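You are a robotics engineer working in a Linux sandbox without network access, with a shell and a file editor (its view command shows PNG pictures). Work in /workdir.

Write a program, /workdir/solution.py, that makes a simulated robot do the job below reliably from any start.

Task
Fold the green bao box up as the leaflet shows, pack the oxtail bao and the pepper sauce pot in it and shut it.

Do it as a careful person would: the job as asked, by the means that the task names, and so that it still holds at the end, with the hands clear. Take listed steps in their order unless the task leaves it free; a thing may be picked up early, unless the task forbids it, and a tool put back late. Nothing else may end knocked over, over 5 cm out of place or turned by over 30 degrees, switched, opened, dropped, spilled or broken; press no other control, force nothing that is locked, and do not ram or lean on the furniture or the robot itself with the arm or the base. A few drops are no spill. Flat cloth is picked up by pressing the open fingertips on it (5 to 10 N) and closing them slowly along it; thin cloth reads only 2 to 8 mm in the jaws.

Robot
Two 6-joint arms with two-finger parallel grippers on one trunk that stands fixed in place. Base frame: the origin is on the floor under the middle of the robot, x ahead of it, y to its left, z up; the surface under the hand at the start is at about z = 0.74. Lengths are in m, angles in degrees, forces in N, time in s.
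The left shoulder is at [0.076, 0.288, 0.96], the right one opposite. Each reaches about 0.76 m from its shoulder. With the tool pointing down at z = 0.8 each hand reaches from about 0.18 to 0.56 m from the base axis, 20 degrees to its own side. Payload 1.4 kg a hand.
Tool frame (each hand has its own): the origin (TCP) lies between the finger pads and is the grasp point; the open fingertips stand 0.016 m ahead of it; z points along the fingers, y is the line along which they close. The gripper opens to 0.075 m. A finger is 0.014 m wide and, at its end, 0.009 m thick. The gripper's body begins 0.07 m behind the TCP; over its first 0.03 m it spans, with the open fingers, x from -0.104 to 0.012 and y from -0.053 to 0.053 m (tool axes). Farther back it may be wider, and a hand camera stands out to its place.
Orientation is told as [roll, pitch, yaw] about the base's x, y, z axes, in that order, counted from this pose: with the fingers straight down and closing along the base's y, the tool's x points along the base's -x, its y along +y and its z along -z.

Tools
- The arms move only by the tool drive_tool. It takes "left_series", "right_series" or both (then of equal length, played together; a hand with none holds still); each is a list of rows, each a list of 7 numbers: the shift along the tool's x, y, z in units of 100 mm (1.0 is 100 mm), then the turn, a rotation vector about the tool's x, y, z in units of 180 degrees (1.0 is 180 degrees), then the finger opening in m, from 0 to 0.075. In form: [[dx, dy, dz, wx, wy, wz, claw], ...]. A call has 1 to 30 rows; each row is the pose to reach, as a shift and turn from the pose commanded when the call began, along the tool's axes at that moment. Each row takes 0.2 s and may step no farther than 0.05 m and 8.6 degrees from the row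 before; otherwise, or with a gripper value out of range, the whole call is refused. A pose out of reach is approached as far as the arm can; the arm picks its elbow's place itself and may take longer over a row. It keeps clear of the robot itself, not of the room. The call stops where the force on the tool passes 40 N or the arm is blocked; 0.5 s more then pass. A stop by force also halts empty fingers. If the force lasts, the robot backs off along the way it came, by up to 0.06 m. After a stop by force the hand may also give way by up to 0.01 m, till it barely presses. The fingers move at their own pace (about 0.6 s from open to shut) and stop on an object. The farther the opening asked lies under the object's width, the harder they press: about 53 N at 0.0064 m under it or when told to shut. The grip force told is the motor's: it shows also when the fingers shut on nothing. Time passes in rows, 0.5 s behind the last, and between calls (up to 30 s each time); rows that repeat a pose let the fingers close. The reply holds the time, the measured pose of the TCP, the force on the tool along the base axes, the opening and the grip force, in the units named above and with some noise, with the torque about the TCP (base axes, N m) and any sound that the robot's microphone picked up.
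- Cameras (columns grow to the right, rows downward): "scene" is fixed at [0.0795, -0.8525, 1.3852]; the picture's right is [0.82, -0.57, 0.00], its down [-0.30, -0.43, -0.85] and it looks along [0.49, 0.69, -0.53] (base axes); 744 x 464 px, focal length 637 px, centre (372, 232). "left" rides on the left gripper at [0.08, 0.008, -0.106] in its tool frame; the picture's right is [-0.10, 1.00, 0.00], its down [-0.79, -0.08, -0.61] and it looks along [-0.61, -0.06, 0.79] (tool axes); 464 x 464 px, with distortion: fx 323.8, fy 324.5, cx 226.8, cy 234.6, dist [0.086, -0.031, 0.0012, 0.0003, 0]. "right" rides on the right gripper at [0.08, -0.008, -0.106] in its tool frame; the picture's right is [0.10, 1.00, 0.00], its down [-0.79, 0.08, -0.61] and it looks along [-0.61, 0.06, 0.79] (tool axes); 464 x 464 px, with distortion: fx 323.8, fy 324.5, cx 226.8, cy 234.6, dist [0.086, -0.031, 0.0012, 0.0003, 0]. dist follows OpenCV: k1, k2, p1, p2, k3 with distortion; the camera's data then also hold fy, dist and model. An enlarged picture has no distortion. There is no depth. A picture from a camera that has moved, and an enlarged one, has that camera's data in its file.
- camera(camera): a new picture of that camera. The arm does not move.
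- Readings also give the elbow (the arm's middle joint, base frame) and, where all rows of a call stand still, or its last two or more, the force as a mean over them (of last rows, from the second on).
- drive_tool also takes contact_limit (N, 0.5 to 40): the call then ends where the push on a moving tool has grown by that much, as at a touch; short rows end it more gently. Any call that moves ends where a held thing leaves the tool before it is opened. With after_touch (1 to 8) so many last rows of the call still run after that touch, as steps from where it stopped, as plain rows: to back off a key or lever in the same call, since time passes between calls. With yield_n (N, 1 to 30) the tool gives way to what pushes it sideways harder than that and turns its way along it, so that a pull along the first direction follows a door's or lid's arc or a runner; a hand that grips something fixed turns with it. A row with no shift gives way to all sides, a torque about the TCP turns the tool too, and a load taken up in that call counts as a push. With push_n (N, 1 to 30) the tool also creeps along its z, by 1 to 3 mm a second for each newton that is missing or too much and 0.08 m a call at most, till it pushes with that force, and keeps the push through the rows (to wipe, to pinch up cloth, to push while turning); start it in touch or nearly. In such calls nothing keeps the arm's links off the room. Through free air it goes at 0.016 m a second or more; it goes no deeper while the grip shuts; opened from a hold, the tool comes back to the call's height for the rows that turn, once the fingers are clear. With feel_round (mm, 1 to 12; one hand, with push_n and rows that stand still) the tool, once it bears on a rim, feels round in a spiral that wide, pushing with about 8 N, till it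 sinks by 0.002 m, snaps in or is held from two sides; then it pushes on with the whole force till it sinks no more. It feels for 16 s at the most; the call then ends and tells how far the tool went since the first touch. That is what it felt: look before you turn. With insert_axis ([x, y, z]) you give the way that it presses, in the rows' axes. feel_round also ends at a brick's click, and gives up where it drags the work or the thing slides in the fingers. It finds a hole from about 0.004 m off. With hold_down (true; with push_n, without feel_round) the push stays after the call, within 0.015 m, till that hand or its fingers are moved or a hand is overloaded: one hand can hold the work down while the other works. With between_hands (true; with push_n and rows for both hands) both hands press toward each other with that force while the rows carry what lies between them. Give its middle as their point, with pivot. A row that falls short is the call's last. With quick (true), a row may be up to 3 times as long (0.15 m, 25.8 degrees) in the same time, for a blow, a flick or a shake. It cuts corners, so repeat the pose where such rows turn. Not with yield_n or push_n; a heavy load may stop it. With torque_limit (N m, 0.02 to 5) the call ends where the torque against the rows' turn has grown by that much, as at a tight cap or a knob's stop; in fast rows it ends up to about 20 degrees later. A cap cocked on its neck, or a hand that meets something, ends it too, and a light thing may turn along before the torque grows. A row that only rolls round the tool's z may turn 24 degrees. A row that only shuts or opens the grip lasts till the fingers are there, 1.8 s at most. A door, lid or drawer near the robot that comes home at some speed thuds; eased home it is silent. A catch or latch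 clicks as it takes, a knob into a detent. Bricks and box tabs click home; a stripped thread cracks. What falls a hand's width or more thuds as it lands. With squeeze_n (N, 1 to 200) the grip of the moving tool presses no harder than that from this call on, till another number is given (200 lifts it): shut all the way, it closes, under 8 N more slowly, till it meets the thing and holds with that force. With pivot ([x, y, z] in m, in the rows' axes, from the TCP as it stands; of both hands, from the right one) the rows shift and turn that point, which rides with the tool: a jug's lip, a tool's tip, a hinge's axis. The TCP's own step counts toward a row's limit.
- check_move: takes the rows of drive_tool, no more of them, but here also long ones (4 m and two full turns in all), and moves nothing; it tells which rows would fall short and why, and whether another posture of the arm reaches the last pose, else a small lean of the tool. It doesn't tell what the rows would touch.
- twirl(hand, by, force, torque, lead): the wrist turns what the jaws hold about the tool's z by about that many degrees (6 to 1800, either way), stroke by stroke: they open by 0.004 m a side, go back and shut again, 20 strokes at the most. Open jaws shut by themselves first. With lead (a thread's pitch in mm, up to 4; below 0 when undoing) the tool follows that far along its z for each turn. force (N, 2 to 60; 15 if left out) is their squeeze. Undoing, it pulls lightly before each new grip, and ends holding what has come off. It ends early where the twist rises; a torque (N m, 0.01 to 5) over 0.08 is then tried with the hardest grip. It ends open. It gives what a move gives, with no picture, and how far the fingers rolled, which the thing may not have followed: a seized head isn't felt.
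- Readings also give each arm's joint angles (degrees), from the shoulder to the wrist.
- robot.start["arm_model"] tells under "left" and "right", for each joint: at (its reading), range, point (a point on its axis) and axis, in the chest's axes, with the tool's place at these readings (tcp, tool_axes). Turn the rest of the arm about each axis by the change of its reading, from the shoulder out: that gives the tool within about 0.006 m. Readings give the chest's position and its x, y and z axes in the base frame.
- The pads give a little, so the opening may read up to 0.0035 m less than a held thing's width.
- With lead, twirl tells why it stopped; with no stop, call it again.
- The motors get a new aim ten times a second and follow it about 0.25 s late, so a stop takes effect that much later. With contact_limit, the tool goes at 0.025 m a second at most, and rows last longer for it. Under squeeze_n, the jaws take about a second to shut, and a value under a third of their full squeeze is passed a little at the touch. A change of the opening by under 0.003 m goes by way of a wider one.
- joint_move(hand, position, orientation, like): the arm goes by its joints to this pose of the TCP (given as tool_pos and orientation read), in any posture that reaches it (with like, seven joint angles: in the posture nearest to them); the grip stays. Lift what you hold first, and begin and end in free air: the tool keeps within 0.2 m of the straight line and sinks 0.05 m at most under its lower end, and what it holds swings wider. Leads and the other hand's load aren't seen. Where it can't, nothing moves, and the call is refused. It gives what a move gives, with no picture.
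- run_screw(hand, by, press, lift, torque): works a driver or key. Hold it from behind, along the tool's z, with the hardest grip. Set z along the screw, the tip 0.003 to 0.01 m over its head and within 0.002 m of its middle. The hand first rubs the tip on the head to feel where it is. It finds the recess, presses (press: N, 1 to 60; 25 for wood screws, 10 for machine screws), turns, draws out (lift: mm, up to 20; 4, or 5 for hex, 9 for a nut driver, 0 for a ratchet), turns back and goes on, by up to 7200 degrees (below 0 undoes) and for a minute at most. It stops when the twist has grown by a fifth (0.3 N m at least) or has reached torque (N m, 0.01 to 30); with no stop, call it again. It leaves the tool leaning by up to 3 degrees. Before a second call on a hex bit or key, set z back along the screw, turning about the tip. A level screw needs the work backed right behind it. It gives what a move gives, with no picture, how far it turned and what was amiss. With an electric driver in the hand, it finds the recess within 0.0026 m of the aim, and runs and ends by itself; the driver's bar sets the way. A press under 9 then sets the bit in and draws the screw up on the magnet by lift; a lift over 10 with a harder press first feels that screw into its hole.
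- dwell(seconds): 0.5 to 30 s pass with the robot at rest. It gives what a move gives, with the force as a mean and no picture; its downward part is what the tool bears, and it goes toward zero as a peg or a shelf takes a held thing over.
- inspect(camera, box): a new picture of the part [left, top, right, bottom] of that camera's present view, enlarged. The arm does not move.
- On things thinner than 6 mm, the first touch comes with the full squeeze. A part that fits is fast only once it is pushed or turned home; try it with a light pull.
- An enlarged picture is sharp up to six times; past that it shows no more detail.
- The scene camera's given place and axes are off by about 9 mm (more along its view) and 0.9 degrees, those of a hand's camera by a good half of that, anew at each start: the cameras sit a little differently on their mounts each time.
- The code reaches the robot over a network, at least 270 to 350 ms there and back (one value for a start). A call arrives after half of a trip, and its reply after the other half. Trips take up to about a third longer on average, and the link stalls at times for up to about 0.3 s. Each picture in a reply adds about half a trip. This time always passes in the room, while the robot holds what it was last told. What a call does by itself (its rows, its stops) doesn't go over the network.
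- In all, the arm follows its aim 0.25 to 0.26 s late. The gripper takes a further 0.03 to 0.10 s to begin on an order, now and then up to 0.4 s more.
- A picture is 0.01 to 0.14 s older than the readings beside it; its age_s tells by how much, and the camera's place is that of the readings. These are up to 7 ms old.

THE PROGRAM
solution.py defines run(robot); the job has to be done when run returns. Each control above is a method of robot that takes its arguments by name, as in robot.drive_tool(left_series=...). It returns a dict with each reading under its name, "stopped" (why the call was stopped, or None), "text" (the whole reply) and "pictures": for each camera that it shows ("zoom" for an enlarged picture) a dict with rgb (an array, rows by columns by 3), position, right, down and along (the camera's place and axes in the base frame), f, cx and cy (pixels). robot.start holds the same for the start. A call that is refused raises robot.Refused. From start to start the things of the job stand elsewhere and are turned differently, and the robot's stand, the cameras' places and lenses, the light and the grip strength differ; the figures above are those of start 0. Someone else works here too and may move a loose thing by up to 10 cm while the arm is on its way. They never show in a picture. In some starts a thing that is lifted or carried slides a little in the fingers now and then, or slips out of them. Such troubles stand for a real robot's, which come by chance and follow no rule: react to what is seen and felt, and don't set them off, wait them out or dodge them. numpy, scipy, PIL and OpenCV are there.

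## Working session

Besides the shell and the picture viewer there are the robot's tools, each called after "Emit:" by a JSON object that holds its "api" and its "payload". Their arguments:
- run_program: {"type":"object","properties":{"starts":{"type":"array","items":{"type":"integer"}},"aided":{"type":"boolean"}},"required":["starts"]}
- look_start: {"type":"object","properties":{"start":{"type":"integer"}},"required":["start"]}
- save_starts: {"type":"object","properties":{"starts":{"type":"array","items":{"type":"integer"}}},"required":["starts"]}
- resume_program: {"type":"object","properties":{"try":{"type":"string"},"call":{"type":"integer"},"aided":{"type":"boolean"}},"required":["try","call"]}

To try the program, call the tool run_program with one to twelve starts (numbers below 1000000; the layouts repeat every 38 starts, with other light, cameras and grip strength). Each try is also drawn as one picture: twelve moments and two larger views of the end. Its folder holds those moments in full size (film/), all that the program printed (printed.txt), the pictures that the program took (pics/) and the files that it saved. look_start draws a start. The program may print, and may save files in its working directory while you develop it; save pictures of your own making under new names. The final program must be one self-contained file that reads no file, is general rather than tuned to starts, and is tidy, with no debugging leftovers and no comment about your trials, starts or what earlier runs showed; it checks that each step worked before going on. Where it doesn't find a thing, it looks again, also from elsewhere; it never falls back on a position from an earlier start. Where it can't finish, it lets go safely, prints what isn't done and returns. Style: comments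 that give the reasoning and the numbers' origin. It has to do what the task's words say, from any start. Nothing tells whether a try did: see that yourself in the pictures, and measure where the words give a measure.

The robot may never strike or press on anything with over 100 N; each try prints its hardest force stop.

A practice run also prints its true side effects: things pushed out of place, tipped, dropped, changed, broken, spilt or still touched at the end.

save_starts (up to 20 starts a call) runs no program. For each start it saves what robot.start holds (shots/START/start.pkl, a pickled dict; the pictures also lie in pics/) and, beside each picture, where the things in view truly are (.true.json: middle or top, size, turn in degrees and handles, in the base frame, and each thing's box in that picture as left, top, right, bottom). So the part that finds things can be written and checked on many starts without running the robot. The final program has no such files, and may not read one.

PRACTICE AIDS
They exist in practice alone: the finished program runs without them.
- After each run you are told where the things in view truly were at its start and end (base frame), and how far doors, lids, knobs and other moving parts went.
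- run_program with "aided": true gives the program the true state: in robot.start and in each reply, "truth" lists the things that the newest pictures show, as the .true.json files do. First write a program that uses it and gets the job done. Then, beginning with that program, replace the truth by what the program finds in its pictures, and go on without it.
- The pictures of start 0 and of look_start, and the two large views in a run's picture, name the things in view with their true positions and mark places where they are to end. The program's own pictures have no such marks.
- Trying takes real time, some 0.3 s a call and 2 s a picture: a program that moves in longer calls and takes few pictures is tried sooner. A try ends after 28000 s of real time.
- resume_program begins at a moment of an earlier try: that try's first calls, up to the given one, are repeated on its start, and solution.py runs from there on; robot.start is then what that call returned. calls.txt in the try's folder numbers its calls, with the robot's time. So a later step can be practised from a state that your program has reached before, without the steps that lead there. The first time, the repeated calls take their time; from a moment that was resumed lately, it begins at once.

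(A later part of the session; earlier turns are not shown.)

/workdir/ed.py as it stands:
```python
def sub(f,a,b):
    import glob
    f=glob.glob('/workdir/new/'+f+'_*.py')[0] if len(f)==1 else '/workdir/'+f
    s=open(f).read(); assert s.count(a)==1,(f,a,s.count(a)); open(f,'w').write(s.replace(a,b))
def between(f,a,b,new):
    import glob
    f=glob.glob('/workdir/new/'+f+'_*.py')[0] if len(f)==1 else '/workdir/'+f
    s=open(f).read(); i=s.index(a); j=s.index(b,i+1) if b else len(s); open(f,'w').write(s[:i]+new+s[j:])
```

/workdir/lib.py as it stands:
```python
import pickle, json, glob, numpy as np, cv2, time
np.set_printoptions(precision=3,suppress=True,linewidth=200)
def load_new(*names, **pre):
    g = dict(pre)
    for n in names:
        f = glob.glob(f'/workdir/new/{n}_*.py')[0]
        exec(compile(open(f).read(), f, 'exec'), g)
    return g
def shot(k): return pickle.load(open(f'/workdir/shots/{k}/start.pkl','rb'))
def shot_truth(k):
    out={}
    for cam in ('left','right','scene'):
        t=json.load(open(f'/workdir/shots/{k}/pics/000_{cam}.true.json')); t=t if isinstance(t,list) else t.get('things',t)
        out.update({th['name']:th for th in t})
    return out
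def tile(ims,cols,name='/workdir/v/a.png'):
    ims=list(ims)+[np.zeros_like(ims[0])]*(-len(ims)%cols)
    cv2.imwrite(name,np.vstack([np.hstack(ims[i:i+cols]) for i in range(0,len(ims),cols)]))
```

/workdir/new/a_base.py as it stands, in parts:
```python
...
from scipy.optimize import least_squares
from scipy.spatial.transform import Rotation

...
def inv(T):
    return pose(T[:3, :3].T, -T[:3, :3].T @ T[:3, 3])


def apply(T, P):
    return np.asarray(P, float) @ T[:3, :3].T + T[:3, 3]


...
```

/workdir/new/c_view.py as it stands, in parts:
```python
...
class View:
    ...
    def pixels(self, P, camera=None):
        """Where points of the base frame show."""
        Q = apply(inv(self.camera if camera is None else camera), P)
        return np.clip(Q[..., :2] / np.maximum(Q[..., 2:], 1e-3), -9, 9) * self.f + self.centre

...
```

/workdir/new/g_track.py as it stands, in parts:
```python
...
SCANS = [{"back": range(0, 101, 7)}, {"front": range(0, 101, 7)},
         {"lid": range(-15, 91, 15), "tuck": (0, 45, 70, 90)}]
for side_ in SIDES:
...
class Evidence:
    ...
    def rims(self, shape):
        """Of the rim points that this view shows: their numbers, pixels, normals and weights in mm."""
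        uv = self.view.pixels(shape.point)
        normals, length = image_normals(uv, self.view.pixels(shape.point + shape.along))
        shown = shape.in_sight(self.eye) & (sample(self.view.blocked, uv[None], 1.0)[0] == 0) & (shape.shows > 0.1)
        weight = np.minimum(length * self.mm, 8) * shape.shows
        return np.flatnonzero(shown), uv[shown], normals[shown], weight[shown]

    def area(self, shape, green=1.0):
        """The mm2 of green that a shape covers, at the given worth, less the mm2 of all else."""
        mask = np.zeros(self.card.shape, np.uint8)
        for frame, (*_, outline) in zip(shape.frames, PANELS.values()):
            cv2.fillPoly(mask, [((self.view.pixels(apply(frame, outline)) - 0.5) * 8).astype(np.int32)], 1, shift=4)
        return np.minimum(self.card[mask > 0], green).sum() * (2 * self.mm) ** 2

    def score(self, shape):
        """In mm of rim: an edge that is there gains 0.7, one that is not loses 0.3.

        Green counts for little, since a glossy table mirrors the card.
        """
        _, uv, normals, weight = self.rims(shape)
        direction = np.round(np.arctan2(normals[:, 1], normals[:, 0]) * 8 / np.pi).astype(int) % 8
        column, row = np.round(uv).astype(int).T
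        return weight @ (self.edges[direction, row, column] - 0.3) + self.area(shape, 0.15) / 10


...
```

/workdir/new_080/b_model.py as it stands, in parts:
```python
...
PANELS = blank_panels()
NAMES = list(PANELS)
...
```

```bash
cd /workdir && cat dry2.py t_lid.py t_pack.py; cat body.py | head -80
```

```text
"""Dry run of the whole chain in new/: joint margins, trunk, card (transit rows), items, arm against arm."""
import sys, glob, numpy as np
import clear as C
from dry import Dry
from lib import shot, shot_truth
G={}
for f in sorted(glob.glob('/workdir/new/?_*.py')): exec(compile(open(f).read().replace('length) < 0.014','length) < 9'),f,'exec'),G)
globals().update({k:v for k,v in G.items() if not k.startswith('__')})
class D2(Dry):
    def __init__(s,start,warn=3): Dry.__init__(s,dict(G,Arm=C.Arm),start,warn); s.rig=None; s.items=[]; s.check=False; s.hook=D2.row; s.worst={}
    def where(s):
        f=sys._getframe(); out=[]
        while f:
            if '/new/' in f.f_code.co_filename and f.f_code.co_name not in ('play','move','attempt','repeat','<lambda>'): out.append('%s:%d'%(f.f_code.co_name,f.f_lineno))
            f=f.f_back
        return ' < '.join(out[:3])
    def note(s,kind,mm,what,lim):
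        if mm<lim and mm<s.worst.get(kind,(999,))[0]: s.worst[kind]=(mm,what)
    def row(s):
        for side in s.moving:
            T,w,q=s.T[side],s.w[side],s.q[side]
            P=C.all_parts(side,T,w,q); N=[n for n,v in P.items() if n not in('upper','elbow','fore') for _ in v]; V=np.vstack([v for n,v in P.items() if n not in('upper','elbow','fore')])
            d=V[:,0]-np.interp(np.abs(V[:,1]),(0.17,0.3),(0.175,0.05)); s.note(side+' trunk',d.min()*1000,N[d.argmin()]+str(np.round(V[d.argmin()],2)),0)
            if not s.check: continue
            w_=s.where()
            if s.transit and "drag" not in w_:
                c=C.clearance(side,T,w,C.card_points(s.rig.folds,s.rig.box),True,q); n=min(c,key=lambda k:c[k][0]+(99 if c[k][1]=='table' else 0)); s.note(side+' card',c[n][0],n+'-'+c[n][1],6)
            for it in s.items:
                if it.place is not None and it.arm.side==side and not any(k in w_ for k in ('pick_up','put_down','park','pack')):
                    t=np.linspace(0,6.28,16); Q=np.array([it.place[:3,3]+[r*np.cos(a),r*np.sin(a),z] for a in t for r,z in ((it.half_axes[0]+.006,.03),(.02,.042))])
                    c=C.clearance(side,T,w,(Q,np.zeros(len(Q),int)),True,q); n=min(c,key=lambda k:c[k][0]+(999 if c[k][1]=='table' else 0))
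                    if c[n][1]!='table': s.note(side+' item',c[n][0],n,20)
        if s.check and np.linalg.norm(s.T['left'][:3,3]-s.T['right'][:3,3])<0.33:
            b=C.between(s.T['left'],s.w['left'],s.T['right'],s.w['right']).split(); s.note('arms',float(b[1]),b[0],15)
    def drive_tool(s,**kw):
        s.moving=[k for k in s.arms if k+'_series' in kw]; s.worst={}
        r=Dry.drive_tool(s,**kw)
        if s.worst: print('#%d'%s.n,{k:'%.0f %s'%v for k,v in s.worst.items()},s.where())
        for k in s.arms: r[k+'_grip_width']=max(s.w[k],s.held.get(k,0.0011))
        if 'lock_side' in s.where():
            for k in s.moving: r[k+'_grip_width']=max(s.w[k],0.0063)
            if kw.get('squeeze_n')==6 and len(kw[s.moving[0]+'_series'])<10: r['heard']='click'
        return r
    def check_move(s,**k): return {'text':''}
    held={}; transit=False
def fresh(k=0,box=None,check=True):
    robot=D2(shot(k)); rig=Rig(robot); robot.rig=rig; rig.box=rig.place=box
    rig.settle({a:Aim(aside(a),OPEN) for a in rig.arms}); home(rig); robot.check=check
    for a in rig.arms: a.lost=False
    return rig
def nosee(rig): rig.seen=dict(rig.folds)
G['see']=nosee
_settle=Rig.settle
def settle(self,paths,**o): self.robot.transit=True; self.move(paths,hold=1,**o); self.robot.transit=False
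Rig.settle=settle
def sight(view,item,middle,reach):
    if item.place is None or reach==0.06 or reach==0.13: item.place=pose(rz(-60),np.r_[middle[:2],TABLE])
    D2.held={item.arm.side:item.width}; return True
G['sight']=sight; Rig.look=lambda *a,**k:None; Rig.look_down=lambda *a,**k:None
def chain(rig,stages,dx=0,dy=0,dh=0):
    items=things_to_pack(rig); rig.robot.items=items
    for it in items: it.place=pose(rz(40),it.parking)
    G['bring_to_place']=lambda rig,slack=1: setattr(rig,'box',lying(rig.place[0,3]+dx,rig.place[1,3]+dy,heading(rig.place)+dh))
    rig.place=BACK_PLACE
    for name,stage in STAGES[1:]:
        G['bring_to_place'](rig); rig.robot.check=name[:9] in stages or any(s in name for s in stages); t=rig.robot.time
        print('==',name); stage(rig,items); rig.robot.held={}; print('   %.0f s'%(rig.robot.time-t))
        if 'pack' in name: rig.robot.items=[]
if __name__=='__main__':
    if sys.argv[4:]: G['STIFFNESS']=STIFFNESS*1e3
    a=[float(v) for v in sys.argv[1:4]]
    chain(fresh(0,BACK_PLACE),sys.argv[4:],*a)
from dry2 import *
import dry2
G['STIFFNESS']=STIFFNESS*1e3
for dx,dy,dh,back,lid,tuck in ((0,0,0,88,0,44),(0.016,0.02,5,84,-4,38),(-0.012,-0.02,-5,90,4,48),(0.016,0,0,88,35,62),(0,0,0,88,52,72)):
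    print('---',dx,dy,dh,back,lid,tuck)
    rig=fresh(0,lying(0.405+dx,dy,dh))
    rig.folds.update({n:90 for n in CREASES}); rig.folds.update(back=back,lid=lid,tuck=tuck,front=85)
    rig.robot.warn=6
    row0=D2.row; mins=[999]
    def row(s):
        row0(s)
        if np.linalg.norm(s.T['left'][:3,3]-s.T['right'][:3,3])<0.33: mins[0]=min(mins[0],float(C.between(s.T['left'],s.w['left'],s.T['right'],s.w['right']).split()[1]))
    rig.robot.hook=row
    shut_lid(rig); print('home'); home(rig); print('min gap',mins)
from dry2 import *
rig=fresh(0,MAIN_PLACE,False); items=things_to_pack(rig)
for box,back in ((lying(.415,.014,5.6),85),(lying(.404,.002,1.7),91),(lying(.405,0,-4),91)):
  rig.box=box
  rig.folds.update({n:90 for n in CREASES if n.split()[-1] in('ear','outer','top','inner')},back=back,front=84)
  for it,turn in ((items[0],0),(items[0],124),(items[1],0)):
    arm=it.arm; it.place=pose(rz(turn),it.parking); berth=apply(box,it.berth)
    s,e=grasp_angles(rig,it,berth,[(90-arm.sign*heading(box),-8)])
    T=over(it,berth,e,0.012).target; q=arm.inverse(T,arm.zero)
    c=C.clearance(arm.side,T,it.width+0.01,C.card_points(rig.folds,box),True,q)
    print(it.name,np.round(s),np.round(e),np.degrees(q).round(),{k:(round(v[0]),v[1]) for k,v in c.items() if v[0]<22 and v[1]!='table'})
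"""offline collision model + drawing"""
from offline import *
globals().update(load_src('base','model','vision0','arm','calib','fold'))
from scipy.spatial import ConvexHull
np.set_printoptions(precision=3,suppress=True,linewidth=200)
START = pickle.load(open('/workdir/shots/0/start.pkl','rb'))
ARMS = {s: Arm(START, s) for s in SIDES}
def boxv(x0,x1,y0,y1,z0,z1): return np.array([[x,y,z] for x in (x0,x1) for y in (y0,y1) for z in (z0,z1)])
def cyl(a,b,r,n=10):
    a,b=np.array(a,float),np.array(b,float); d=unit(b-a); u=unit(np.cross(d,[.3,.5,.8])); v=np.cross(d,u)
    t=np.arange(n)*2*np.pi/n; c=r*(np.outer(np.cos(t),u)+np.outer(np.sin(t),v))
    return np.r_[a+c,b+c]
def hand_parts(side,w):
    P={}
    for s in (1,-1):
        P['finger%+d'%s]=np.array([[x,s*(w/2+y),0.016] for x in (-.007,.007) for y in (0,.009)]+[[x,s*(w/2+y),-0.058] for x in (-.074,.007) for y in (0,.022)])
    h=max(0.042,w/2+0.022)
    P['body']=boxv(-.100,.012,-h,h,-.09,-.058)
    P['motor']=cyl((-.044,0,-.09),(-.044,0,-.2),.031)
    cy=0.008 if side=='left' else -0.008
    P['camera']=boxv(.066,.102,cy-.014,cy+.014,-.128,-.092)
    P['stalk']=cyl((-.02,0,-.12),(.08,cy,-.112),.006,4)
    return P
def arm_parts(arm,q):
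    T,p,ax=arm.forward(q); P={}
    c=apply(T,[-.044,0,0]); z=T[:3,2]; foot=c+z*((p[4]-c)@z); out=unit(p[4]-foot)
    P['j6']=cyl(foot+out*.03,foot+out*.088,.031)
    P['j5']=cyl(p[3]-ax[3]*.037,p[3]+ax[3]*.037,.033)
    P['link']=cyl(p[3],foot+out*.04,.028)
    f=unit(p[3]-p[2]); up=np.cross(f,ax[2]); up*=np.sign(up@(p[2]-p[1]))
    P['fore']=cyl(p[2]+up*.05+f*.02,p[3],.036)
    P['elbow']=cyl(p[2]-ax[2]*.045,p[2]+ax[2]*.045,.04)
    P['upper']=cyl(p[1],p[2],.036)
    return P
def all_parts(side,T,w,q=None):
    a=ARMS[side]; q=a.inverse(T,a.zero) if q is None else q
    P={n:apply(T,v) for n,v in hand_parts(side,w).items()}; P.update(arm_parts(a,q)); return P
def draw_parts(im,P,proj,col):
    for v in P.values():
        cv2.polylines(im,[cv2.convexHull(np.round(proj(v)).astype(np.int32))],True,col,1,cv2.LINE_AA)
if __name__=='__main__':
    ims=[]
    for k in (0,12,3):
        st=pickle.load(open(f'shots/{k}/start.pkl','rb')); v=View(st['pictures']['scene']); im=cv2.resize(v.rgb[...,::-1],None,fx=2,fy=2,interpolation=cv2.INTER_CUBIC)
        im=np.clip(255*(im/255.)**.6,0,255).astype(np.uint8)
        for s in SIDES:
            a=Arm(st,s); P={n:apply(a.read,x) for n,x in hand_parts(s,a.width).items()}; P.update(arm_parts(a,a.q))
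            draw_parts(im,P,lambda X:v.pixels(apply(inv(v.told),X))*2+.5,(0,0,255) if s=='right' else (255,0,0))
        ims.append(im[:620,:900] if k!=3 else im[300:920,300:1200])
    cv2.imwrite('v/a.png',np.hstack(ims[::2]))
```

```bash
cd /workdir && for s in 1 4 6 9; do echo "### $s"; grep -n "front=\|lfe=" runs/081_start$s/log.txt | grep -v "see" | tail -12 | cut -c1-150; done; sed -n 300,330p runs/081_start1/log.txt | cut -c1-160
```

```text
### 1
274:#258 release_front:1139 L [-54, 106, 116] F [-1, 0, -1] w35.3 front=85
285:#271 fold_back_ear:1310 L [33, 93, 37] F [-1, 1, 1] w0.0 front=91 back=92 lbe=78 TILT 7
286:#272 fold_back_ear:1312 L [47, 190, 64] F [1, 0, -1] w0.0 front=84 back=82 lbe=38
295:#282 fold_front_ear:1331 L [-50, 80, 32] F [-1, 0, 0] w50.0 lfe=110
296:#283 fold_front_ear:1331 L [-57, 62, 28] F [0, 1, 1] w11.6 lfe=165 box(409,13,5.3)
297:#284 fold_front_ear:1332 L [-62, 150, 72] F [-1, 0, -1] w54.0 lfe=88
300:#288 fold_ears:1350 R [-57, -55, 40] F [-4, -2, 6] w1.4 front=92
301:#289 release_front:1139 R [-57, -107, 115] F [1, 1, -2] w35.6 front=85
366:#361 roll_side:1440 L [18, 72, 54] F [-3, 3, 9] w41.1 lfe=95 lo=86 lt=6 li=114 rbe=90 box(413,14,3.8)
368:#362 retreat:670 L [-24, 74, 128] F [-2, 3, 0] w56.0 lfe=88 lt=30 li=67
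424:#425 roll_side:1440 L [24, 74, 61] F [-3, 3, 8] w40.5 lfe=99 lo=85 lt=7 li=106 rbe=90 box(402,-2,-0.3)
426:#426 retreat:670 L [-19, 75, 131] F [3, -3, 1] w55.3 lfe=88 lt=30 li=74
### 4
249:#230 fold_back_ear:1310 R [51, -98, 40] F [8, -4, 2] w0.0 front=93 back=96 rbe=20 box(407,-4,1.0) TILT 9
250:#231 fold_back_ear:1312 R [42, -189, 59] F [3, 0, -2] w0.0 front=84 back=84 rbe=7 box(409,-3,1.6)
264:#247 fold_ears:1350 L [-56, 54, 41] F [-3, 0, 8] w1.5 front=92
265:#248 release_front:1139 L [-57, 107, 115] F [0, -1, -2] w34.6 front=85 box(413,-0,4.0)
276:#261 fold_back_ear:1310 L [40, 94, 39] F [3, 2, 0] w0.3 front=92 back=92 lbe=66 TILT 7
277:#262 fold_back_ear:1312 L [46, 192, 64] F [0, -1, -1] w0.3 front=84 back=84 lbe=32
286:#272 fold_front_ear:1331 L [-51, 80, 33] F [0, 1, 1] w50.2 lfe=109
287:#273 fold_front_ear:1331 L [-58, 63, 28] F [1, 2, 2] w11.7 lfe=164 box(415,-0,3.1)
288:#274 fold_front_ear:1332 L [-66, 151, 70] F [2, -1, -3] w54.6 lfe=87
291:#278 fold_ears:1350 R [-56, -55, 40] F [-4, 0, 7] w1.5 front=92
292:#279 release_front:1139 R [-54, -107, 116] F [-2, 0, -2] w34.6 front=85
353:#345 roll_side:1440 L [12, 72, 35] F [-1, 2, 1] w40.0 lfe=89 lbe=90 lo=88 lt=23 li=117
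### 6
269:#253 fold_back_ear:1310 R [47, -105, 37] F [6, -5, 0] w0.1 front=93 back=94 rbe=24 box(410,-9,-0.4) TILT 9
270:#254 fold_back_ear:1312 R [37, -192, 59] F [5, -2, -2] w0.1 front=84 back=83 rbe=8
284:#270 fold_ears:1350 L [-56, 53, 40] F [-1, 0, 4] w1.4 front=92
285:#271 release_front:1139 L [-56, 106, 117] F [-4, 0, -1] w34.2 front=85
296:#284 fold_back_ear:1310 L [42, 95, 38] F [1, 1, 0] w0.3 front=92 back=92 lbe=69 TILT 8
297:#285 fold_back_ear:1312 L [45, 194, 60] F [-1, -1, 0] w0.3 front=84 back=84 lbe=33
306:#295 fold_front_ear:1331 L [-47, 81, 33] F [-2, 1, 1] w49.6 lfe=108
307:#296 fold_front_ear:1331 L [-57, 64, 27] F [0, 1, 1] w11.7 lfe=164 box(417,-8,-0.1)
308:#297 fold_front_ear:1332 L [-67, 152, 70] F [1, -1, -2] w54.7 lfe=88
311:#301 fold_ears:1350 R [-55, -55, 40] F [-2, 1, 7] w1.6 front=92
312:#302 release_front:1139 R [-56, -107, 110] F [0, 0, -2] w35.6 front=85 rfe=84
349:#343 lock_side:1456 L [13, 79, 29] F [0, 0, 1] w24.3 lfe=90 lo=90 li=136
### 9
298:#286 fold_ears:1350 L [-55, 67, 24] F [0, 0, 1] w1.3 front=89 back=66 box(356,34,2.5) TILT 9
299:#287 release_front:1139 L [-51, 114, 116] F [3, -1, 0] w35.4 front=82 rt=0 box(369,22,3.4)
322:#314 fold_ears:1350 L [-56, 56, 39] F [-1, 2, 6] w1.4 front=92
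323:#315 release_front:1139 L [-57, 110, 115] F [-1, -1, -1] w35.5 front=85
334:#328 fold_back_ear:1310 L [35, 97, 41] F [3, 1, -1] w0.2 front=92 back=92 lbe=72 TILT 7
335:#329 fold_back_ear:1312 L [43, 192, 63] F [-3, -2, 1] w0.2 front=85 back=80 lbe=35
344:#339 fold_front_ear:1331 L [-48, 84, 32] F [-2, 2, 0] w49.5 lfe=104
345:#340 fold_front_ear:1331 L [-57, 66, 28] F [0, 1, 0] w11.9 lfe=162 box(406,-9,-2.3)
346:#341 fold_front_ear:1332 L [-63, 153, 71] F [0, -1, -2] w54.4 lfe=87
349:#345 fold_ears:1350 R [-54, -51, 41] F [-2, -2, 5] w1.7 front=92
350:#346 release_front:1139 R [-54, -104, 116] F [1, 1, -1] w35.7 front=85
385:#385 roll_side:1440 L [15, 72, 38] F [-2, 2, 3] w40.7 lfe=90 lbe=89 lo=89 lt=97 li=40
#288 fold_ears:1350 R [-57, -55, 40] F [-4, -2, 6] w1.4 front=92
#289 release_front:1139 R [-57, -107, 115] F [1, 1, -2] w35.6 front=85
#290 home:658 R [-47, -230, 170] F [-1, 0, 0] w75.0 
==   see (418,11,4.5) li=4 ro=-0 ri=0 q93 | err 1.1 0.2 TRUE li:0
== STAGE fold and lock the side walls
== fold_side left t=662 real=1121
#294 go_astride:1477 R [-8, -89, 80] F [-1, -1, 0] w60.0 
#295 go_astride:1478 R [8, -88, 25] F [-1, 0, 0] w60.0 
#296 fold_side:1485 R [9, -88, 15] F [1, 1, 0] w14.3 
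#297 fold_side:1486 R [4, -88, 1] F [0, 1, 15] w14.3 
==   see (418,12,4.4)  q92 | err 0.7 0.7
#300 hook:1183 L [6, 239, 92] F [-4, 1, -1] w0.0 
#301 hook:1185 L [5, 239, 8] F [1, -1, 0] w0.0 
#302 hook:1186 L [4, 239, -2] F [1, 0, 6] w0.0 
#303 hook:1187 L [3, 231, -2] F [-1, 5, 2] w0.0 
#304 hook:1188 L [3, 230, 15] F [-1, 2, -1] w0.0 lo=3 lt=4 li=4
#305 hook:1194 L [2, 179, 66] F [-2, 2, 1] w0.0 lo=-0 lt=53 li=25
#306 hook:1195 L [5, 235, 66] F [1, 0, -1] w0.0 lt=22 li=8
#307 raise_side:1397 L [10, 249, 87] F [4, 1, 0] w0.0 
#308 home:658 L [-10, 210, 172] F [-1, 0, -1] w74.7 
==   see (418,11,4.4) lt=6 li=23 q90 | err 1.2 0.3 TRUE li:8
#311 raise_side:1405 L [-7, 228, 47] F [-2, 0, 1] w24.0 
#312 raise_side:1406 L [-9, 191, 22] F [-1, 1, 0] w24.0 
#313 raise_side:1407 L [-7, 191, 22] F [0, -1, 1] w1.4 li=10
#314 raise_side:1409 L [0, 94, 109] F [0, 2, 1] w1.5 lo=75 li=7 box(407,13,7.0)
#315 raise_side:1410 L [1, 138, 96] F [-1, 0, -1] w1.4 lo=50 li=10 box(410,15,5.1)
#316 raise_side:1411 L [-3, 143, 142] F [-1, 0, -2] w30.3 lo=36
#317 home:658 L [-13, 208, 169] F [-1, 1, -1] w74.8 
==   see (419,13,3.9) lo=34 lt=10 li=30 rfe=98 ri=-4 q83 | err 0.7 0.6 TRUE lt:24 li:10 rfe:90 ri:0 8s
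#320 erect_back:1425 L [130, 172, 67] F [-6, -2, 1] w0.3 
#321 erect_back:1426 L [66, 87, 95] F [-2, 0, 0] w0.3 back=92 lid=2 lbe=88 lw=-0
```

```bash
cd /workdir && for s in 4 6 9; do echo "### $s"; grep -A26 "STAGE shut" runs/081_start$s/log.txt | cut -c1-190; done
```

```text
### 4
== STAGE shut the lid
== shut_lid  t=1080 real=1925
#482 shut_lid:1751 L [66, 53, 256] F [-3, 1, -2] w32.6 R [67, -49, 256] F [-3, -1, -2] w32.5 
#483 both:1748 L [55, 54, 209] F [2, 0, 0] w41.0 R [55, -52, 209] F [3, 0, 1] w40.7 
#484 both:1748 L [46, 54, 205] F [1, 0, 0] w45.9 R [46, -52, 205] F [1, -1, 0] w45.5 lid=5 tuck=47
#485 both:1748 L [42, 54, 194] F [1, 0, 2] w47.3 R [41, -52, 194] F [1, -1, 1] w47.7 tuck=68
#486 both:1748 L [32, 54, 180] F [0, 1, 1] w42.0 R [32, -52, 179] F [0, 0, 0] w43.1 lid=10 tuck=88
#487 both:1748 L [10, 51, 159] F [1, -1, 1] w29.9 R [10, -50, 158] F [1, 0, 1] w29.9 lid=17 tuck=113
#488 both:1748 L [-10, 52, 132] F [2, 0, 1] w29.7 R [-11, -51, 132] F [1, -1, 0] w31.1 lid=37 tuck=127
#489 both:1748 L [-26, 52, 109] F [1, -1, 1] w31.7 R [-26, -51, 108] F [1, 0, 0] w31.2 lid=55 tuck=124
       pepper sauce pot [0.418, -0.05, 0.759] 9.0 0
#490 both:1748 L [-37, 52, 92] F [-1, 0, 2] w37.3 R [-36, -52, 90] F [1, -1, 2] w37.5 lid=68 tuck=113 box(421,-2,2.5)
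#491 both:1748 L [-39, 52, 82] F [2, 0, 0] w40.2 R [-39, -52, 82] F [-1, -1, 2] w40.6 lid=74 tuck=105
#492 both:1748 L [-38, 51, 81] F [0, 0, 4] w42.0 R [-37, -50, 80] F [0, -1, 5] w41.6 tuck=108 box(424,-2,2.8)
       oxtail bao [0.386, 0.029, 0.772] -83.0 15
       pepper sauce pot [0.389, -0.052, 0.767] 9.0 15
#493 both:1748 L [-39, 50, 81] F [2, 2, 3] w69.8 R [-38, -49, 79] F [2, -1, 2] w69.6 lid=78 box(411,-3,2.8) TILT 15
       oxtail bao [0.366, 0.029, 0.766] -84.0 2
       pepper sauce pot [0.368, -0.052, 0.762] 10.0 2
#494 both:1748 L [-18, 48, 80] F [-2, 2, 8] w70.5 R [-17, -48, 79] F [-1, -1, 7] w70.4 lid=80 tuck=102 box(383,-3,3.5) TILT 2
#495 both:1748 L [-32, 53, 134] F [1, 0, -2] w70.0 R [-31, -52, 134] F [-3, -1, -1] w69.5 lid=76 tuck=98
#496 home:658 L [29, 218, 168] F [-1, 0, 0] w75.0 R [1, -223, 170] F [-1, 0, -1] w74.6 
==   see (374,-0,3.9) back=89 lid=94 tuck=84 lo=88 rw=87 q67 | err 1.7 0.3
== DONE t=1120 real=1998 cpu=189
### 6
== STAGE shut the lid
== shut_lid  t=1132 real=1979
#489 shut_lid:1751 L [73, 53, 253] F [-3, 1, -3] w32.8 R [70, -54, 255] F [-2, -1, -1] w32.6 
#490 both:1748 L [62, 52, 209] F [4, 0, 1] w40.8 R [59, -52, 209] F [3, 0, 0] w41.3 lid=3
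#491 both:1748 L [53, 52, 206] F [1, 0, 1] w45.7 R [51, -53, 204] F [2, 1, 0] w45.5 lid=6 tuck=46
#492 both:1748 L [47, 52, 195] F [2, 1, 2] w48.0 R [45, -52, 194] F [0, -1, 0] w47.6 lid=8 tuck=63
#493 both:1748 L [37, 52, 181] F [3, 0, 1] w42.2 R [35, -52, 179] F [1, -1, 2] w42.5 lid=12 tuck=85
#494 both:1748 L [13, 50, 161] F [1, 0, 2] w30.2 R [13, -51, 159] F [2, 0, 1] w29.9 lid=18 tuck=110
#495 both:1748 L [-8, 48, 135] F [1, 0, 1] w31.7 R [-9, -49, 132] F [1, 0, 1] w30.8 lid=38 tuck=119
#496 both:1748 L [-25, 49, 113] F [1, 0, 1] w31.5 R [-26, -50, 111] F [1, 1, 0] w30.8 lid=55
#497 both:1748 L [-36, 49, 93] F [0, 0, 2] w36.2 R [-36, -52, 91] F [0, 0, 0] w36.3 lid=69 tuck=107 box(421,-11,-2.8)
       oxtail bao [0.419, 0.025, 0.763] -87.0 0
#498 both:1748 L [-40, 49, 85] F [0, 1, 4] w39.7 R [-40, -53, 83] F [0, -1, 2] w40.0 lid=75 tuck=98 box(424,-11,-2.8)
#499 both:1748 L [-38, 47, 81] F [0, 1, 4] w39.8 R [-37, -50, 78] F [0, 0, 1] w40.0 lid=77 tuck=104
       oxtail bao [0.387, 0.025, 0.771] -88.0 16
       pepper sauce pot [0.381, -0.059, 0.766] 130.0 16
#500 both:1748 L [-40, 47, 81] F [1, 1, 3] w69.6 R [-40, -49, 78] F [1, -1, 2] w69.5 lid=80 tuck=99 box(413,-12,-3.1) TILT 16
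       oxtail bao [0.358, 0.026, 0.763] -88.0 0
       pepper sauce pot [0.351, -0.058, 0.758] 131.0 0
#501 both:1748 L [-20, 49, 73] F [-1, 0, 4] w69.7 R [-20, -50, 71] F [-1, 0, 4] w69.6 lid=94 box(379,-11,-3.2)
#502 both:1748 L [-26, 53, 135] F [-2, 1, -1] w69.7 R [-26, -53, 135] F [0, 0, -2] w69.6 
#503 home:658 L [12, 224, 169] F [-1, -1, 0] w75.0 R [19, -220, 169] F [-1, 0, -1] w75.0 
==   see (373,-2,-1.1) front=93 back=87 lid=94 tuck=100 rt=81 rw=95 q79 | err 1.1 0.1 TRUE rt:88 rw:89 13s
== DONE t=1170 real=2059 cpu=205
### 9
== STAGE shut the lid
== shut_lid  t=1282 real=2379
#543 shut_lid:1751 L [82, 54, 256] F [-6, 2, -3] w28.7 R [84, -52, 255] F [-1, -1, -1] w29.6 
#544 both:1748 L [72, 55, 212] F [2, -1, 0] w37.7 R [72, -52, 211] F [4, 1, 1] w38.5 lid=5
#545 both:1748 L [68, 54, 208] F [-1, 1, 0] w45.5 R [67, -51, 207] F [2, 0, 0] w45.6 tuck=45
#546 both:1748 L [61, 54, 199] F [1, 1, 3] w47.8 R [61, -51, 197] F [1, 0, 1] w47.4 lid=7 tuck=63
#547 both:1748 L [53, 54, 185] F [0, 1, 2] w42.7 R [54, -51, 182] F [1, 0, 2] w43.2 tuck=85
#548 both:1748 L [29, 53, 165] F [1, 0, 2] w30.2 R [29, -51, 163] F [1, 1, 1] w29.4 lid=16 tuck=109
#549 both:1748 L [4, 51, 143] F [-1, 0, 2] w29.3 R [5, -51, 140] F [1, 0, 0] w29.4 lid=36 tuck=118
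#550 both:1748 L [-15, 51, 121] F [1, 0, 2] w29.7 R [-15, -51, 117] F [2, 0, 0] w29.4 lid=54 box(411,-16,-3.8)
#551 both:1748 L [-28, 51, 102] F [0, -1, -1] w34.2 R [-28, -53, 100] F [0, 0, 0] w33.8 lid=68 tuck=109 box(414,-16,-3.5)
       oxtail bao [0.413, 0.021, 0.763] -87.0 0
#552 both:1748 L [-34, 52, 92] F [-1, -1, 1] w35.7 R [-34, -54, 89] F [0, 0, 0] w35.6 lid=76 tuck=97 box(415,-16,-4.4)
#553 both:1748 L [-38, 52, 82] F [1, 0, 1] w35.5 R [-38, -54, 79] F [1, 0, 0] w35.7 lid=83 tuck=91
       oxtail bao [0.379, 0.023, 0.77] -89.0 14
       pepper sauce pot [0.363, -0.07, 0.764] -106.0 14
#554 both:1748 L [-37, 50, 82] F [1, 1, 2] w70.0 R [-35, -54, 79] F [1, 0, 0] w70.3  box(402,-16,-5.7) TILT 14
       oxtail bao [0.352, 0.027, 0.763] -88.0 0
       pepper sauce pot [0.341, -0.067, 0.758] -104.0 0
#555 both:1748 L [-19, 52, 74] F [0, 0, 1] w70.3 R [-18, -55, 73] F [1, 0, 0] w70.4 lid=95 box(371,-12,-4.7)
#556 both:1748 L [-17, 54, 143] F [1, 0, -1] w70.3 R [-12, -55, 143] F [1, 0, 0] w70.4 
#557 home:658 L [13, 226, 170] F [-1, -1, 0] w75.3 R [31, -220, 169] F [-2, -1, 0] w75.0 
==   see (369,-1,-2.1) lid=96 tuck=88 lw=83 rw=87 q69 | err 1.0 0.2 TRUE lw:90
== DONE t=1318 real=2435 cpu=258
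```

```bash
cd /workdir && cat tp.py tshow.py | head -70; cat clear.py | head -60
```

```text
"""tracker variants on hard cases: tp.py 'old=>new;;old=>new' ..."""
import sys,os,re
os.environ['OMP_NUM_THREADS']=os.environ['OPENBLAS_NUM_THREADS']='1'
import glob,pickle,time,numpy as np,cv2
cv2.setNumThreads(1)
HARD='080_14/146 080_14/310 080_16/314 080_5/318 078_17/369 078_17/412 078_17/430 078_2/210 078_2/391 080_3/356 080_5/326 080_5/357 077_12/320'.split()
FS=['runs/%s_start%s/see_%s.pkl'%(*n.split('/')[0].split('_'),n.split('/')[1]) for n in HARD]
ALL=sorted(f for p in os.environ.get('PAT','07[78]_*/see_*,080_*/see_*').split(',') for f in glob.glob('runs/'+p+'.pkl'))
FS=(FS if not os.environ.get('PAT') else [])+[f for f in ALL[::int(os.environ.get('EVERY',12))] if f not in FS]
def short(n): return ''.join(w[0] for w in n.split()) if n not in ('lid', 'tuck', 'back', 'front') else n
def build(v):
    src='\n'.join(open(glob.glob('new/%s_*.py'%k)[0]).read() for k in 'abcdeg')
    for pair in filter(None,v.split(';;')):
        a,b=pair.split('=>'); assert a in src,a; src=src.replace(a,b)
    G={}; exec(src,G); return G
def one(f):
    d=pickle.load(open(f,'rb')); V=[]
    for p,cam,hulls,play in d['views']:
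        p=dict(p); p['rgb']=cv2.imdecode(p['rgb'],1)
        if play!=0.02: V.append(G['View'](p,cam,hulls,play))
    if os.environ.get('SHIFT'):
        r=np.random.RandomState(len(f)+int(f[-7:-4])); a=r.uniform(0,6.28); b=d['box']
        d['box']=G['lying'](b[0,3]+0.1*np.cos(a),b[1,3]+0.1*np.sin(a),G['heading'](b)+r.uniform(-15,15))
    t=time.process_time(); box,folds,q=G['track'](V,d['box'],d['seen'],d['expected']); t=time.process_time()-t
    s,st=G['to_state'](box,folds),G['to_state'](d['true_box'],d['true_folds']); e=s-st; SLOT=G['SLOT']
    bad=' '.join('%s=%.0f(%.0f)%s'%(short(n),s[SLOT[n]],st[SLOT[n]],'' if n in d['fresh'] else '?') for n in SLOT if abs(e[SLOT[n]])>5)
    return '%s %-14s v%d %.1fs q%.2f %4.1f %4.1f %4.1f %s'%(f[5:-4].replace('start','').replace('see_',''),d['step'][:14],len(V),t,q,*e[:3],bad),e,q
from multiprocessing import Pool
for v in sys.argv[1:]:
    G=build(v); print('=====',v); E=[]
    with Pool(2) as p:
        for line,e,q in p.imap(one,FS):
            if np.abs(e[3:]).max()>int(os.environ.get('TOL',7)) or np.abs(e[:2]).max()>3.5 or abs(e[2])>1: print(line,flush=True)
            E.append(e)
    E=np.abs(E); print(len(E),'mean',np.minimum(E,30).mean(0).round(1),'sum %.1f'%np.minimum(E,30).mean(0).sum())
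import sys
from tv import *
from te import short
def edges_im(e,shape,colour,im):
    _,uv,n,w=e.rims(shape)
    for p in uv: cv2.circle(im,tuple(np.round(p*8).astype(int)),6,colour,-1,cv2.LINE_AA,3)
    return im
rows=[]
for name in sys.argv[1:]:
    r,k=name.split('/'); f='runs/%s_start%s/see_%s.pkl'%(*r.split('_'),k)
    d=load(f); V=[v for v in d['V'] if v.play!=0.02]
    box,folds,q=track(V,d['box'],d['seen'],d['expected'])
    E=[Evidence(v,box) for v in V]; s=to_state(box,folds); st=to_state(box,d['true_folds'])
    print(name,'scores got',[round(e.score(Shape(s))) for e in E],'true',[round(e.score(Shape(st))) for e in E],' '.join('%s=%.0f(%.0f)'%(short(n),s[SLOT[n]],st[SLOT[n]]) for n in FREE if abs((s-st)[SLOT[n]])>4), 'expected',{short(n):round(v) for n,v in d['expected'].items() if abs(v-d['seen'][n])>1})
    ims=[]
    for e in E:
        im=draw(e.view,None,None); edges_im(e,Shape(st),(255,255,0),im); edges_im(e,Shape(s),(255,0,255),im); ims.append(im)
    r=np.hstack(ims); rows.append(np.pad(r,((0,0),(0,1672-r.shape[1]),(0,0))) if r.shape[1]<1672 else r[:,:1672])
w=max(np.flatnonzero(r.any((0,2))).max() for r in rows)
save(np.vstack(rows)[:,:w])
"""offline clearance of hand/arm against the card, table and other arm"""
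from body import *
def panel_points(step=0.005):
    out={}
    for i,n in enumerate(NAMES):
        o=PANELS[n][3]; lo,hi=o.min(0),o.max(0)
        g=np.array([[x,y] for x in np.arange(lo[0]+step/2,hi[0],step*1.6) for y in np.arange(lo[1]+step/2,hi[1],step*1.6)]).reshape(-1,2)
        g=g[inside(o,g)] if len(g) else g
        out[n]=np.r_[np.c_[g,np.zeros(len(g))],RIM_POINT[RIM_PANEL==i],np.c_[o,np.zeros(len(o))]]
    return out
PP=panel_points()
def card_points(folds,box=np.eye(4)):
    fr=panel_frames(folds); P=[apply(box@fr[n],PP[n]) for n in NAMES]
    return np.vstack(P), np.concatenate([[i]*len(p) for i,p in enumerate(P)])
_H={}
def hulls(side,w,cut=0.015):
    key=(side,round(w,4),cut)
    if key not in _H:
        P=hand_parts(side,w)
        for k in ('finger+1','finger-1'):
            v=P[k].copy(); t=cut/0.074
            v[:4]=v[:4]+(v[4:]-v[:4])*t; P['tip'+k[-2:]]=np.r_[P[k][:4],v[:4]]; P[k]=v
        _H[key]={n:(np.unique(np.round(ConvexHull(v).equations,6),axis=0),v) for n,v in P.items()}
    return _H[key]
def sd(eq,Q): return (Q@eq[:,:3].T+eq[:,3]).max(1)
def clearance(side,T,w,pts,arm=True,q=None):
    """part -> (mm, what). T in base frame; pts=(points,labels) in base frame"""
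    P,lab=pts; Q=apply(inv(T),P); out={}
    for n,(eq,v) in hulls(side,w).items():
        d=sd(eq,Q); k=d.argmin(); z=apply(T,v)[:,2].min()-TABLE
        out[n]=(d[k]*1000-.8,NAMES[lab[k]]) if d[k]<z else (z*1000,'table')
    if arm:
        a=ARMS[side]; q=a.inverse(T,a.zero) if q is None else q
        for n,v in arm_parts(a,q).items():
            if n in('elbow','upper'): continue
            d=sd(ConvexHull(v).equations,P); k=d.argmin(); z=v[:,2].min()-TABLE
            out[n]=(d[k]*1000-.8,NAMES[lab[k]]) if d[k]<z else (z*1000,'table')
    return out
def worst(c,names=None):
    n=min((k for k in c if (k in names if names else not k.startswith(('tip','finger')))),key=lambda k:c[k][0]); return '%s-%s %.0f'%(n,c[n][1],c[n][0])
def report(side,T,w,folds,box,tag=''):
    c=clearance(side,T,w,card_points(folds,box))
    print(tag,'| m %.0f |'%ARMS[side].margin(T),worst(c,('tip+1','tip-1')),'|',worst(c,('finger+1','finger-1')),'|',worst(c))
def dense(v,n=3):
    h=ConvexHull(v); out=[v]
    for s in h.simplices:
        for a,b in ((0,1),(1,2),(0,2)): out.append(v[s[a]]+np.linspace(0,1,n+2)[1:-1,None]*(v[s[b]]-v[s[a]]))
    return np.vstack(out)
def between(Tl,wl,Tr,wr):
    A=all_parts('left',Tl,wl); B=all_parts('right',Tr,wr); best=(1,'')
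    EA={n:ConvexHull(v).equations for n,v in A.items()}; EB={n:ConvexHull(v).equations for n,v in B.items()}
    DA={n:dense(v) for n,v in A.items()}; DB={n:dense(v) for n,v in B.items()}
    for a in A:
        for b in B:
            d=min(sd(EA[a],DB[b]).min(),sd(EB[b],DA[a]).min())
            if d<best[0]: best=(d,a+'-'+b)
    return '%s %.0f'%(best[1],best[0]*1000)
def boxat(x=0.35,y=0,h=0): return pose(rz(h),(x,y,TABLE+CARD/2))
def sketch(items,folds,box,size=420,span=0.56):
    """three orthographic views; items=[(side,T,w)]"""
```

```bash
cd /workdir && cp -r new new_081 && cat > e1.py <<'EOF'
from ed import *
sub('a','from scipy.spatial.transform','from scipy.spatial import cKDTree\nfrom scipy.spatial.transform')
sub('g','''        return np.minimum(self.card[mask > 0], green).sum()''','''        lid = shape.frames[NAMES.index("lid")]
        if apply(inv(lid), self.eye)[2] < 0:       # its outside is printed in other colours
            cv2.fillPoly(mask, [cells(lid, PANELS["lid"][3])], 0, shift=4)
        return np.minimum(self.card[mask > 0], green).sum()''')
sub('g','''        mask = np.zeros(self.card.shape, np.uint8)
        for frame, (*_, outline) in zip(shape.frames, PANELS.values()):
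            cv2.fillPoly(mask, [((self.view.pixels(apply(frame, outline)) - 0.5) * 8).astype(np.int32)], 1, shift=4)
''','''        def cells(frame, outline):
            return ((self.view.pixels(apply(frame, outline)) - 0.5) * 8).astype(np.int32)

        mask = np.zeros(self.card.shape, np.uint8)
        for frame, (*_, outline) in zip(shape.frames, PANELS.values()):
            cv2.fillPoly(mask, [cells(frame, outline)], 1, shift=4)
''')
sub('g','''        _, uv, normals, weight = self.rims(shape)
        direction''','''        shown, uv, normals, weight = self.rims(shape)
        a, b = cKDTree(uv).query_pairs(6, output_type="ndarray").T       # rims on one line share its edge
        along = np.abs((normals[a, ::-1] * [1, -1] * (uv[b] - uv[a])).sum(1)) * self.mm
        twins = (np.abs((normals[a] * normals[b]).sum(1)) > 0.9) & (along < (weight / shape.shows[shown])[a] / 2)
        weight = weight / (1 + np.bincount(np.r_[a[twins], b[twins]], minlength=len(uv)))
        direction''')
sub('g','{"lid": range(-15, 91, 15), "tuck": (0, 45, 70, 90)}','{"lid": (-15, 0, 15, 30, 45, 60, 72, 83, 94), "tuck": (0, 45, 70, 95)}')
EOF
python3 e1.py && time PAT='081_*/see_*' EVERY=5 python3 tp.py '' 'query_pairs(6=>query_pairs(0;;self.eye)[2] < 0=>self.eye)[2] < -9' ; PAT='081_start4/see_499,081_start6/see_506,081_start9/see_56*' EVERY=1 TOL=-1 python3 tp.py '' 'query_pairs(6=>query_pairs(0' 'self.eye)[2] < 0=>self.eye)[2] < -9'
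```

```text
===== 
081_1/279 fold_ears left v2 4.3s q0.95 -0.8 -0.2 -0.4 li=7(-0)
081_1/319 fold_side left v2 7.0s q0.83 -0.4 -0.9 -0.4 front=80(85) li=40(34) rfe=99(90) ro=9(0)
081_1/416 fold_side left v2 4.0s q0.87 -1.2  0.2 -0.4 rfe=100(90) ro=9(0)
081_4/386 fold_side righ v2 4.4s q0.84 -0.3 -0.3  0.5 ro=35(51)?
081_6/385 fold_side righ v2 3.8s q0.92 -0.8  0.0 -0.3 ro=34(53)?
081_9/211 drag           v3 5.7s q0.91  0.3  2.2  0.2 back=78(84)? li=8(0)
081_9/336 fold_ears left v2 4.8s q0.92 -0.7  3.7  0.2 
081_9/376 fold_side left v2 4.5s q0.86  0.3  4.0  0.0 rbe=91(84) ro=6(0)
081_9/426 fold_side righ v2 9.5s q0.80 -1.7  0.6  0.3 ro=35(52)?
32 mean [0.8 1.1 0.3 0.5 1.1 1.1 1.3 1.8 0.8 1.2 2.3 1.2 1.7 1.1 3.3 2.1 1.3] sum 23.0
===== query_pairs(6=>query_pairs(0;;self.eye)[2] < 0=>self.eye)[2] < -9
081_1/279 fold_ears left v2 4.6s q0.95 -0.8 -0.2 -0.4 li=7(-0)
081_1/319 fold_side left v2 11.3s q0.83 -0.6 -0.4 -0.6 li=40(34) rfe=98(90)
081_1/416 fold_side left v2 4.5s q0.84 -1.3 -0.4 -0.3 rfe=101(90)
081_4/386 fold_side righ v2 4.5s q0.83 -0.3 -0.5  0.5 ro=35(51)?
081_6/385 fold_side righ v2 4.1s q0.92 -0.8  0.1 -0.2 ro=34(53)?
081_9/211 drag           v3 5.4s q0.90  0.3  2.2  0.2 back=78(84)? li=8(0)
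081_9/336 fold_ears left v2 3.2s q0.92 -0.7  3.7  0.2 
081_9/376 fold_side left v2 3.6s q0.86  0.3  4.0  0.1 rbe=90(84) ro=6(0)
081_9/426 fold_side righ v2 6.7s q0.79 -1.7  0.7  0.3 ro=35(52)?
32 mean [0.8 1.1 0.3 0.5 1.1 1.1 1.4 1.7 0.9 1.2 2.4 1.2 1.7 1.2 2.9 2.1 1.3] sum 22.7
===== 
081_4/499 shut_lid       v3 11.8s q0.80 -1.1 -0.9  0.3 tuck=92(98)? ri=172(179)
081_6/506 shut_lid       v3 7.5s q0.80 -0.8  0.9 -0.2 tuck=83(99)? ri=172(179) rw=96(89)
081_9/560 shut_lid       v3 10.7s q0.72 -0.7  1.1  0.2 tuck=103(91)?
3 mean [ 0.9  1.   0.2  1.6  1.1  1.5 11.4  0.6  0.4  1.2  0.8  3.1  0.3  0.4
  0.8  6.1  3. ] sum 34.3
===== query_pairs(6=>query_pairs(0
081_4/499 shut_lid       v3 18.6s q0.80 -1.1 -0.9  0.3 tuck=92(98)? lw=86(91)
081_6/506 shut_lid       v3 19.0s q0.79 -0.8  0.7 -0.1 front=93(84)? ri=172(179) rw=95(89)
081_9/560 shut_lid       v3 6.6s q0.69 -0.7  0.6  0.3 tuck=86(91)? lw=83(90)
3 mean [0.9 0.8 0.2 4.4 1.1 1.7 4.  0.6 0.7 1.5 0.4 4.4 0.2 0.4 1.1 2.9 3. ] sum 28.4
===== self.eye)[2] < 0=>self.eye)[2] < -9
081_4/499 shut_lid       v3 6.9s q0.69 -0.8 -2.0  0.3 lid=100(76)? tuck=85(98)?
081_6/506 shut_lid       v3 8.0s q0.79 -0.8  0.8 -0.2 tuck=83(99)? ri=173(179) rw=96(89)
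081_9/560 shut_lid       v3 7.2s q0.68 -0.6  0.8  0.2 
3 mean [ 0.7  1.2  0.2  1.2  1.3  8.9 10.5  0.4  0.5  1.7  0.5  1.8  0.2  0.4
  1.   3.7  4. ] sum 38.4
real	3m25.103s
user	6m14.588s
sys	0m4.349s
```

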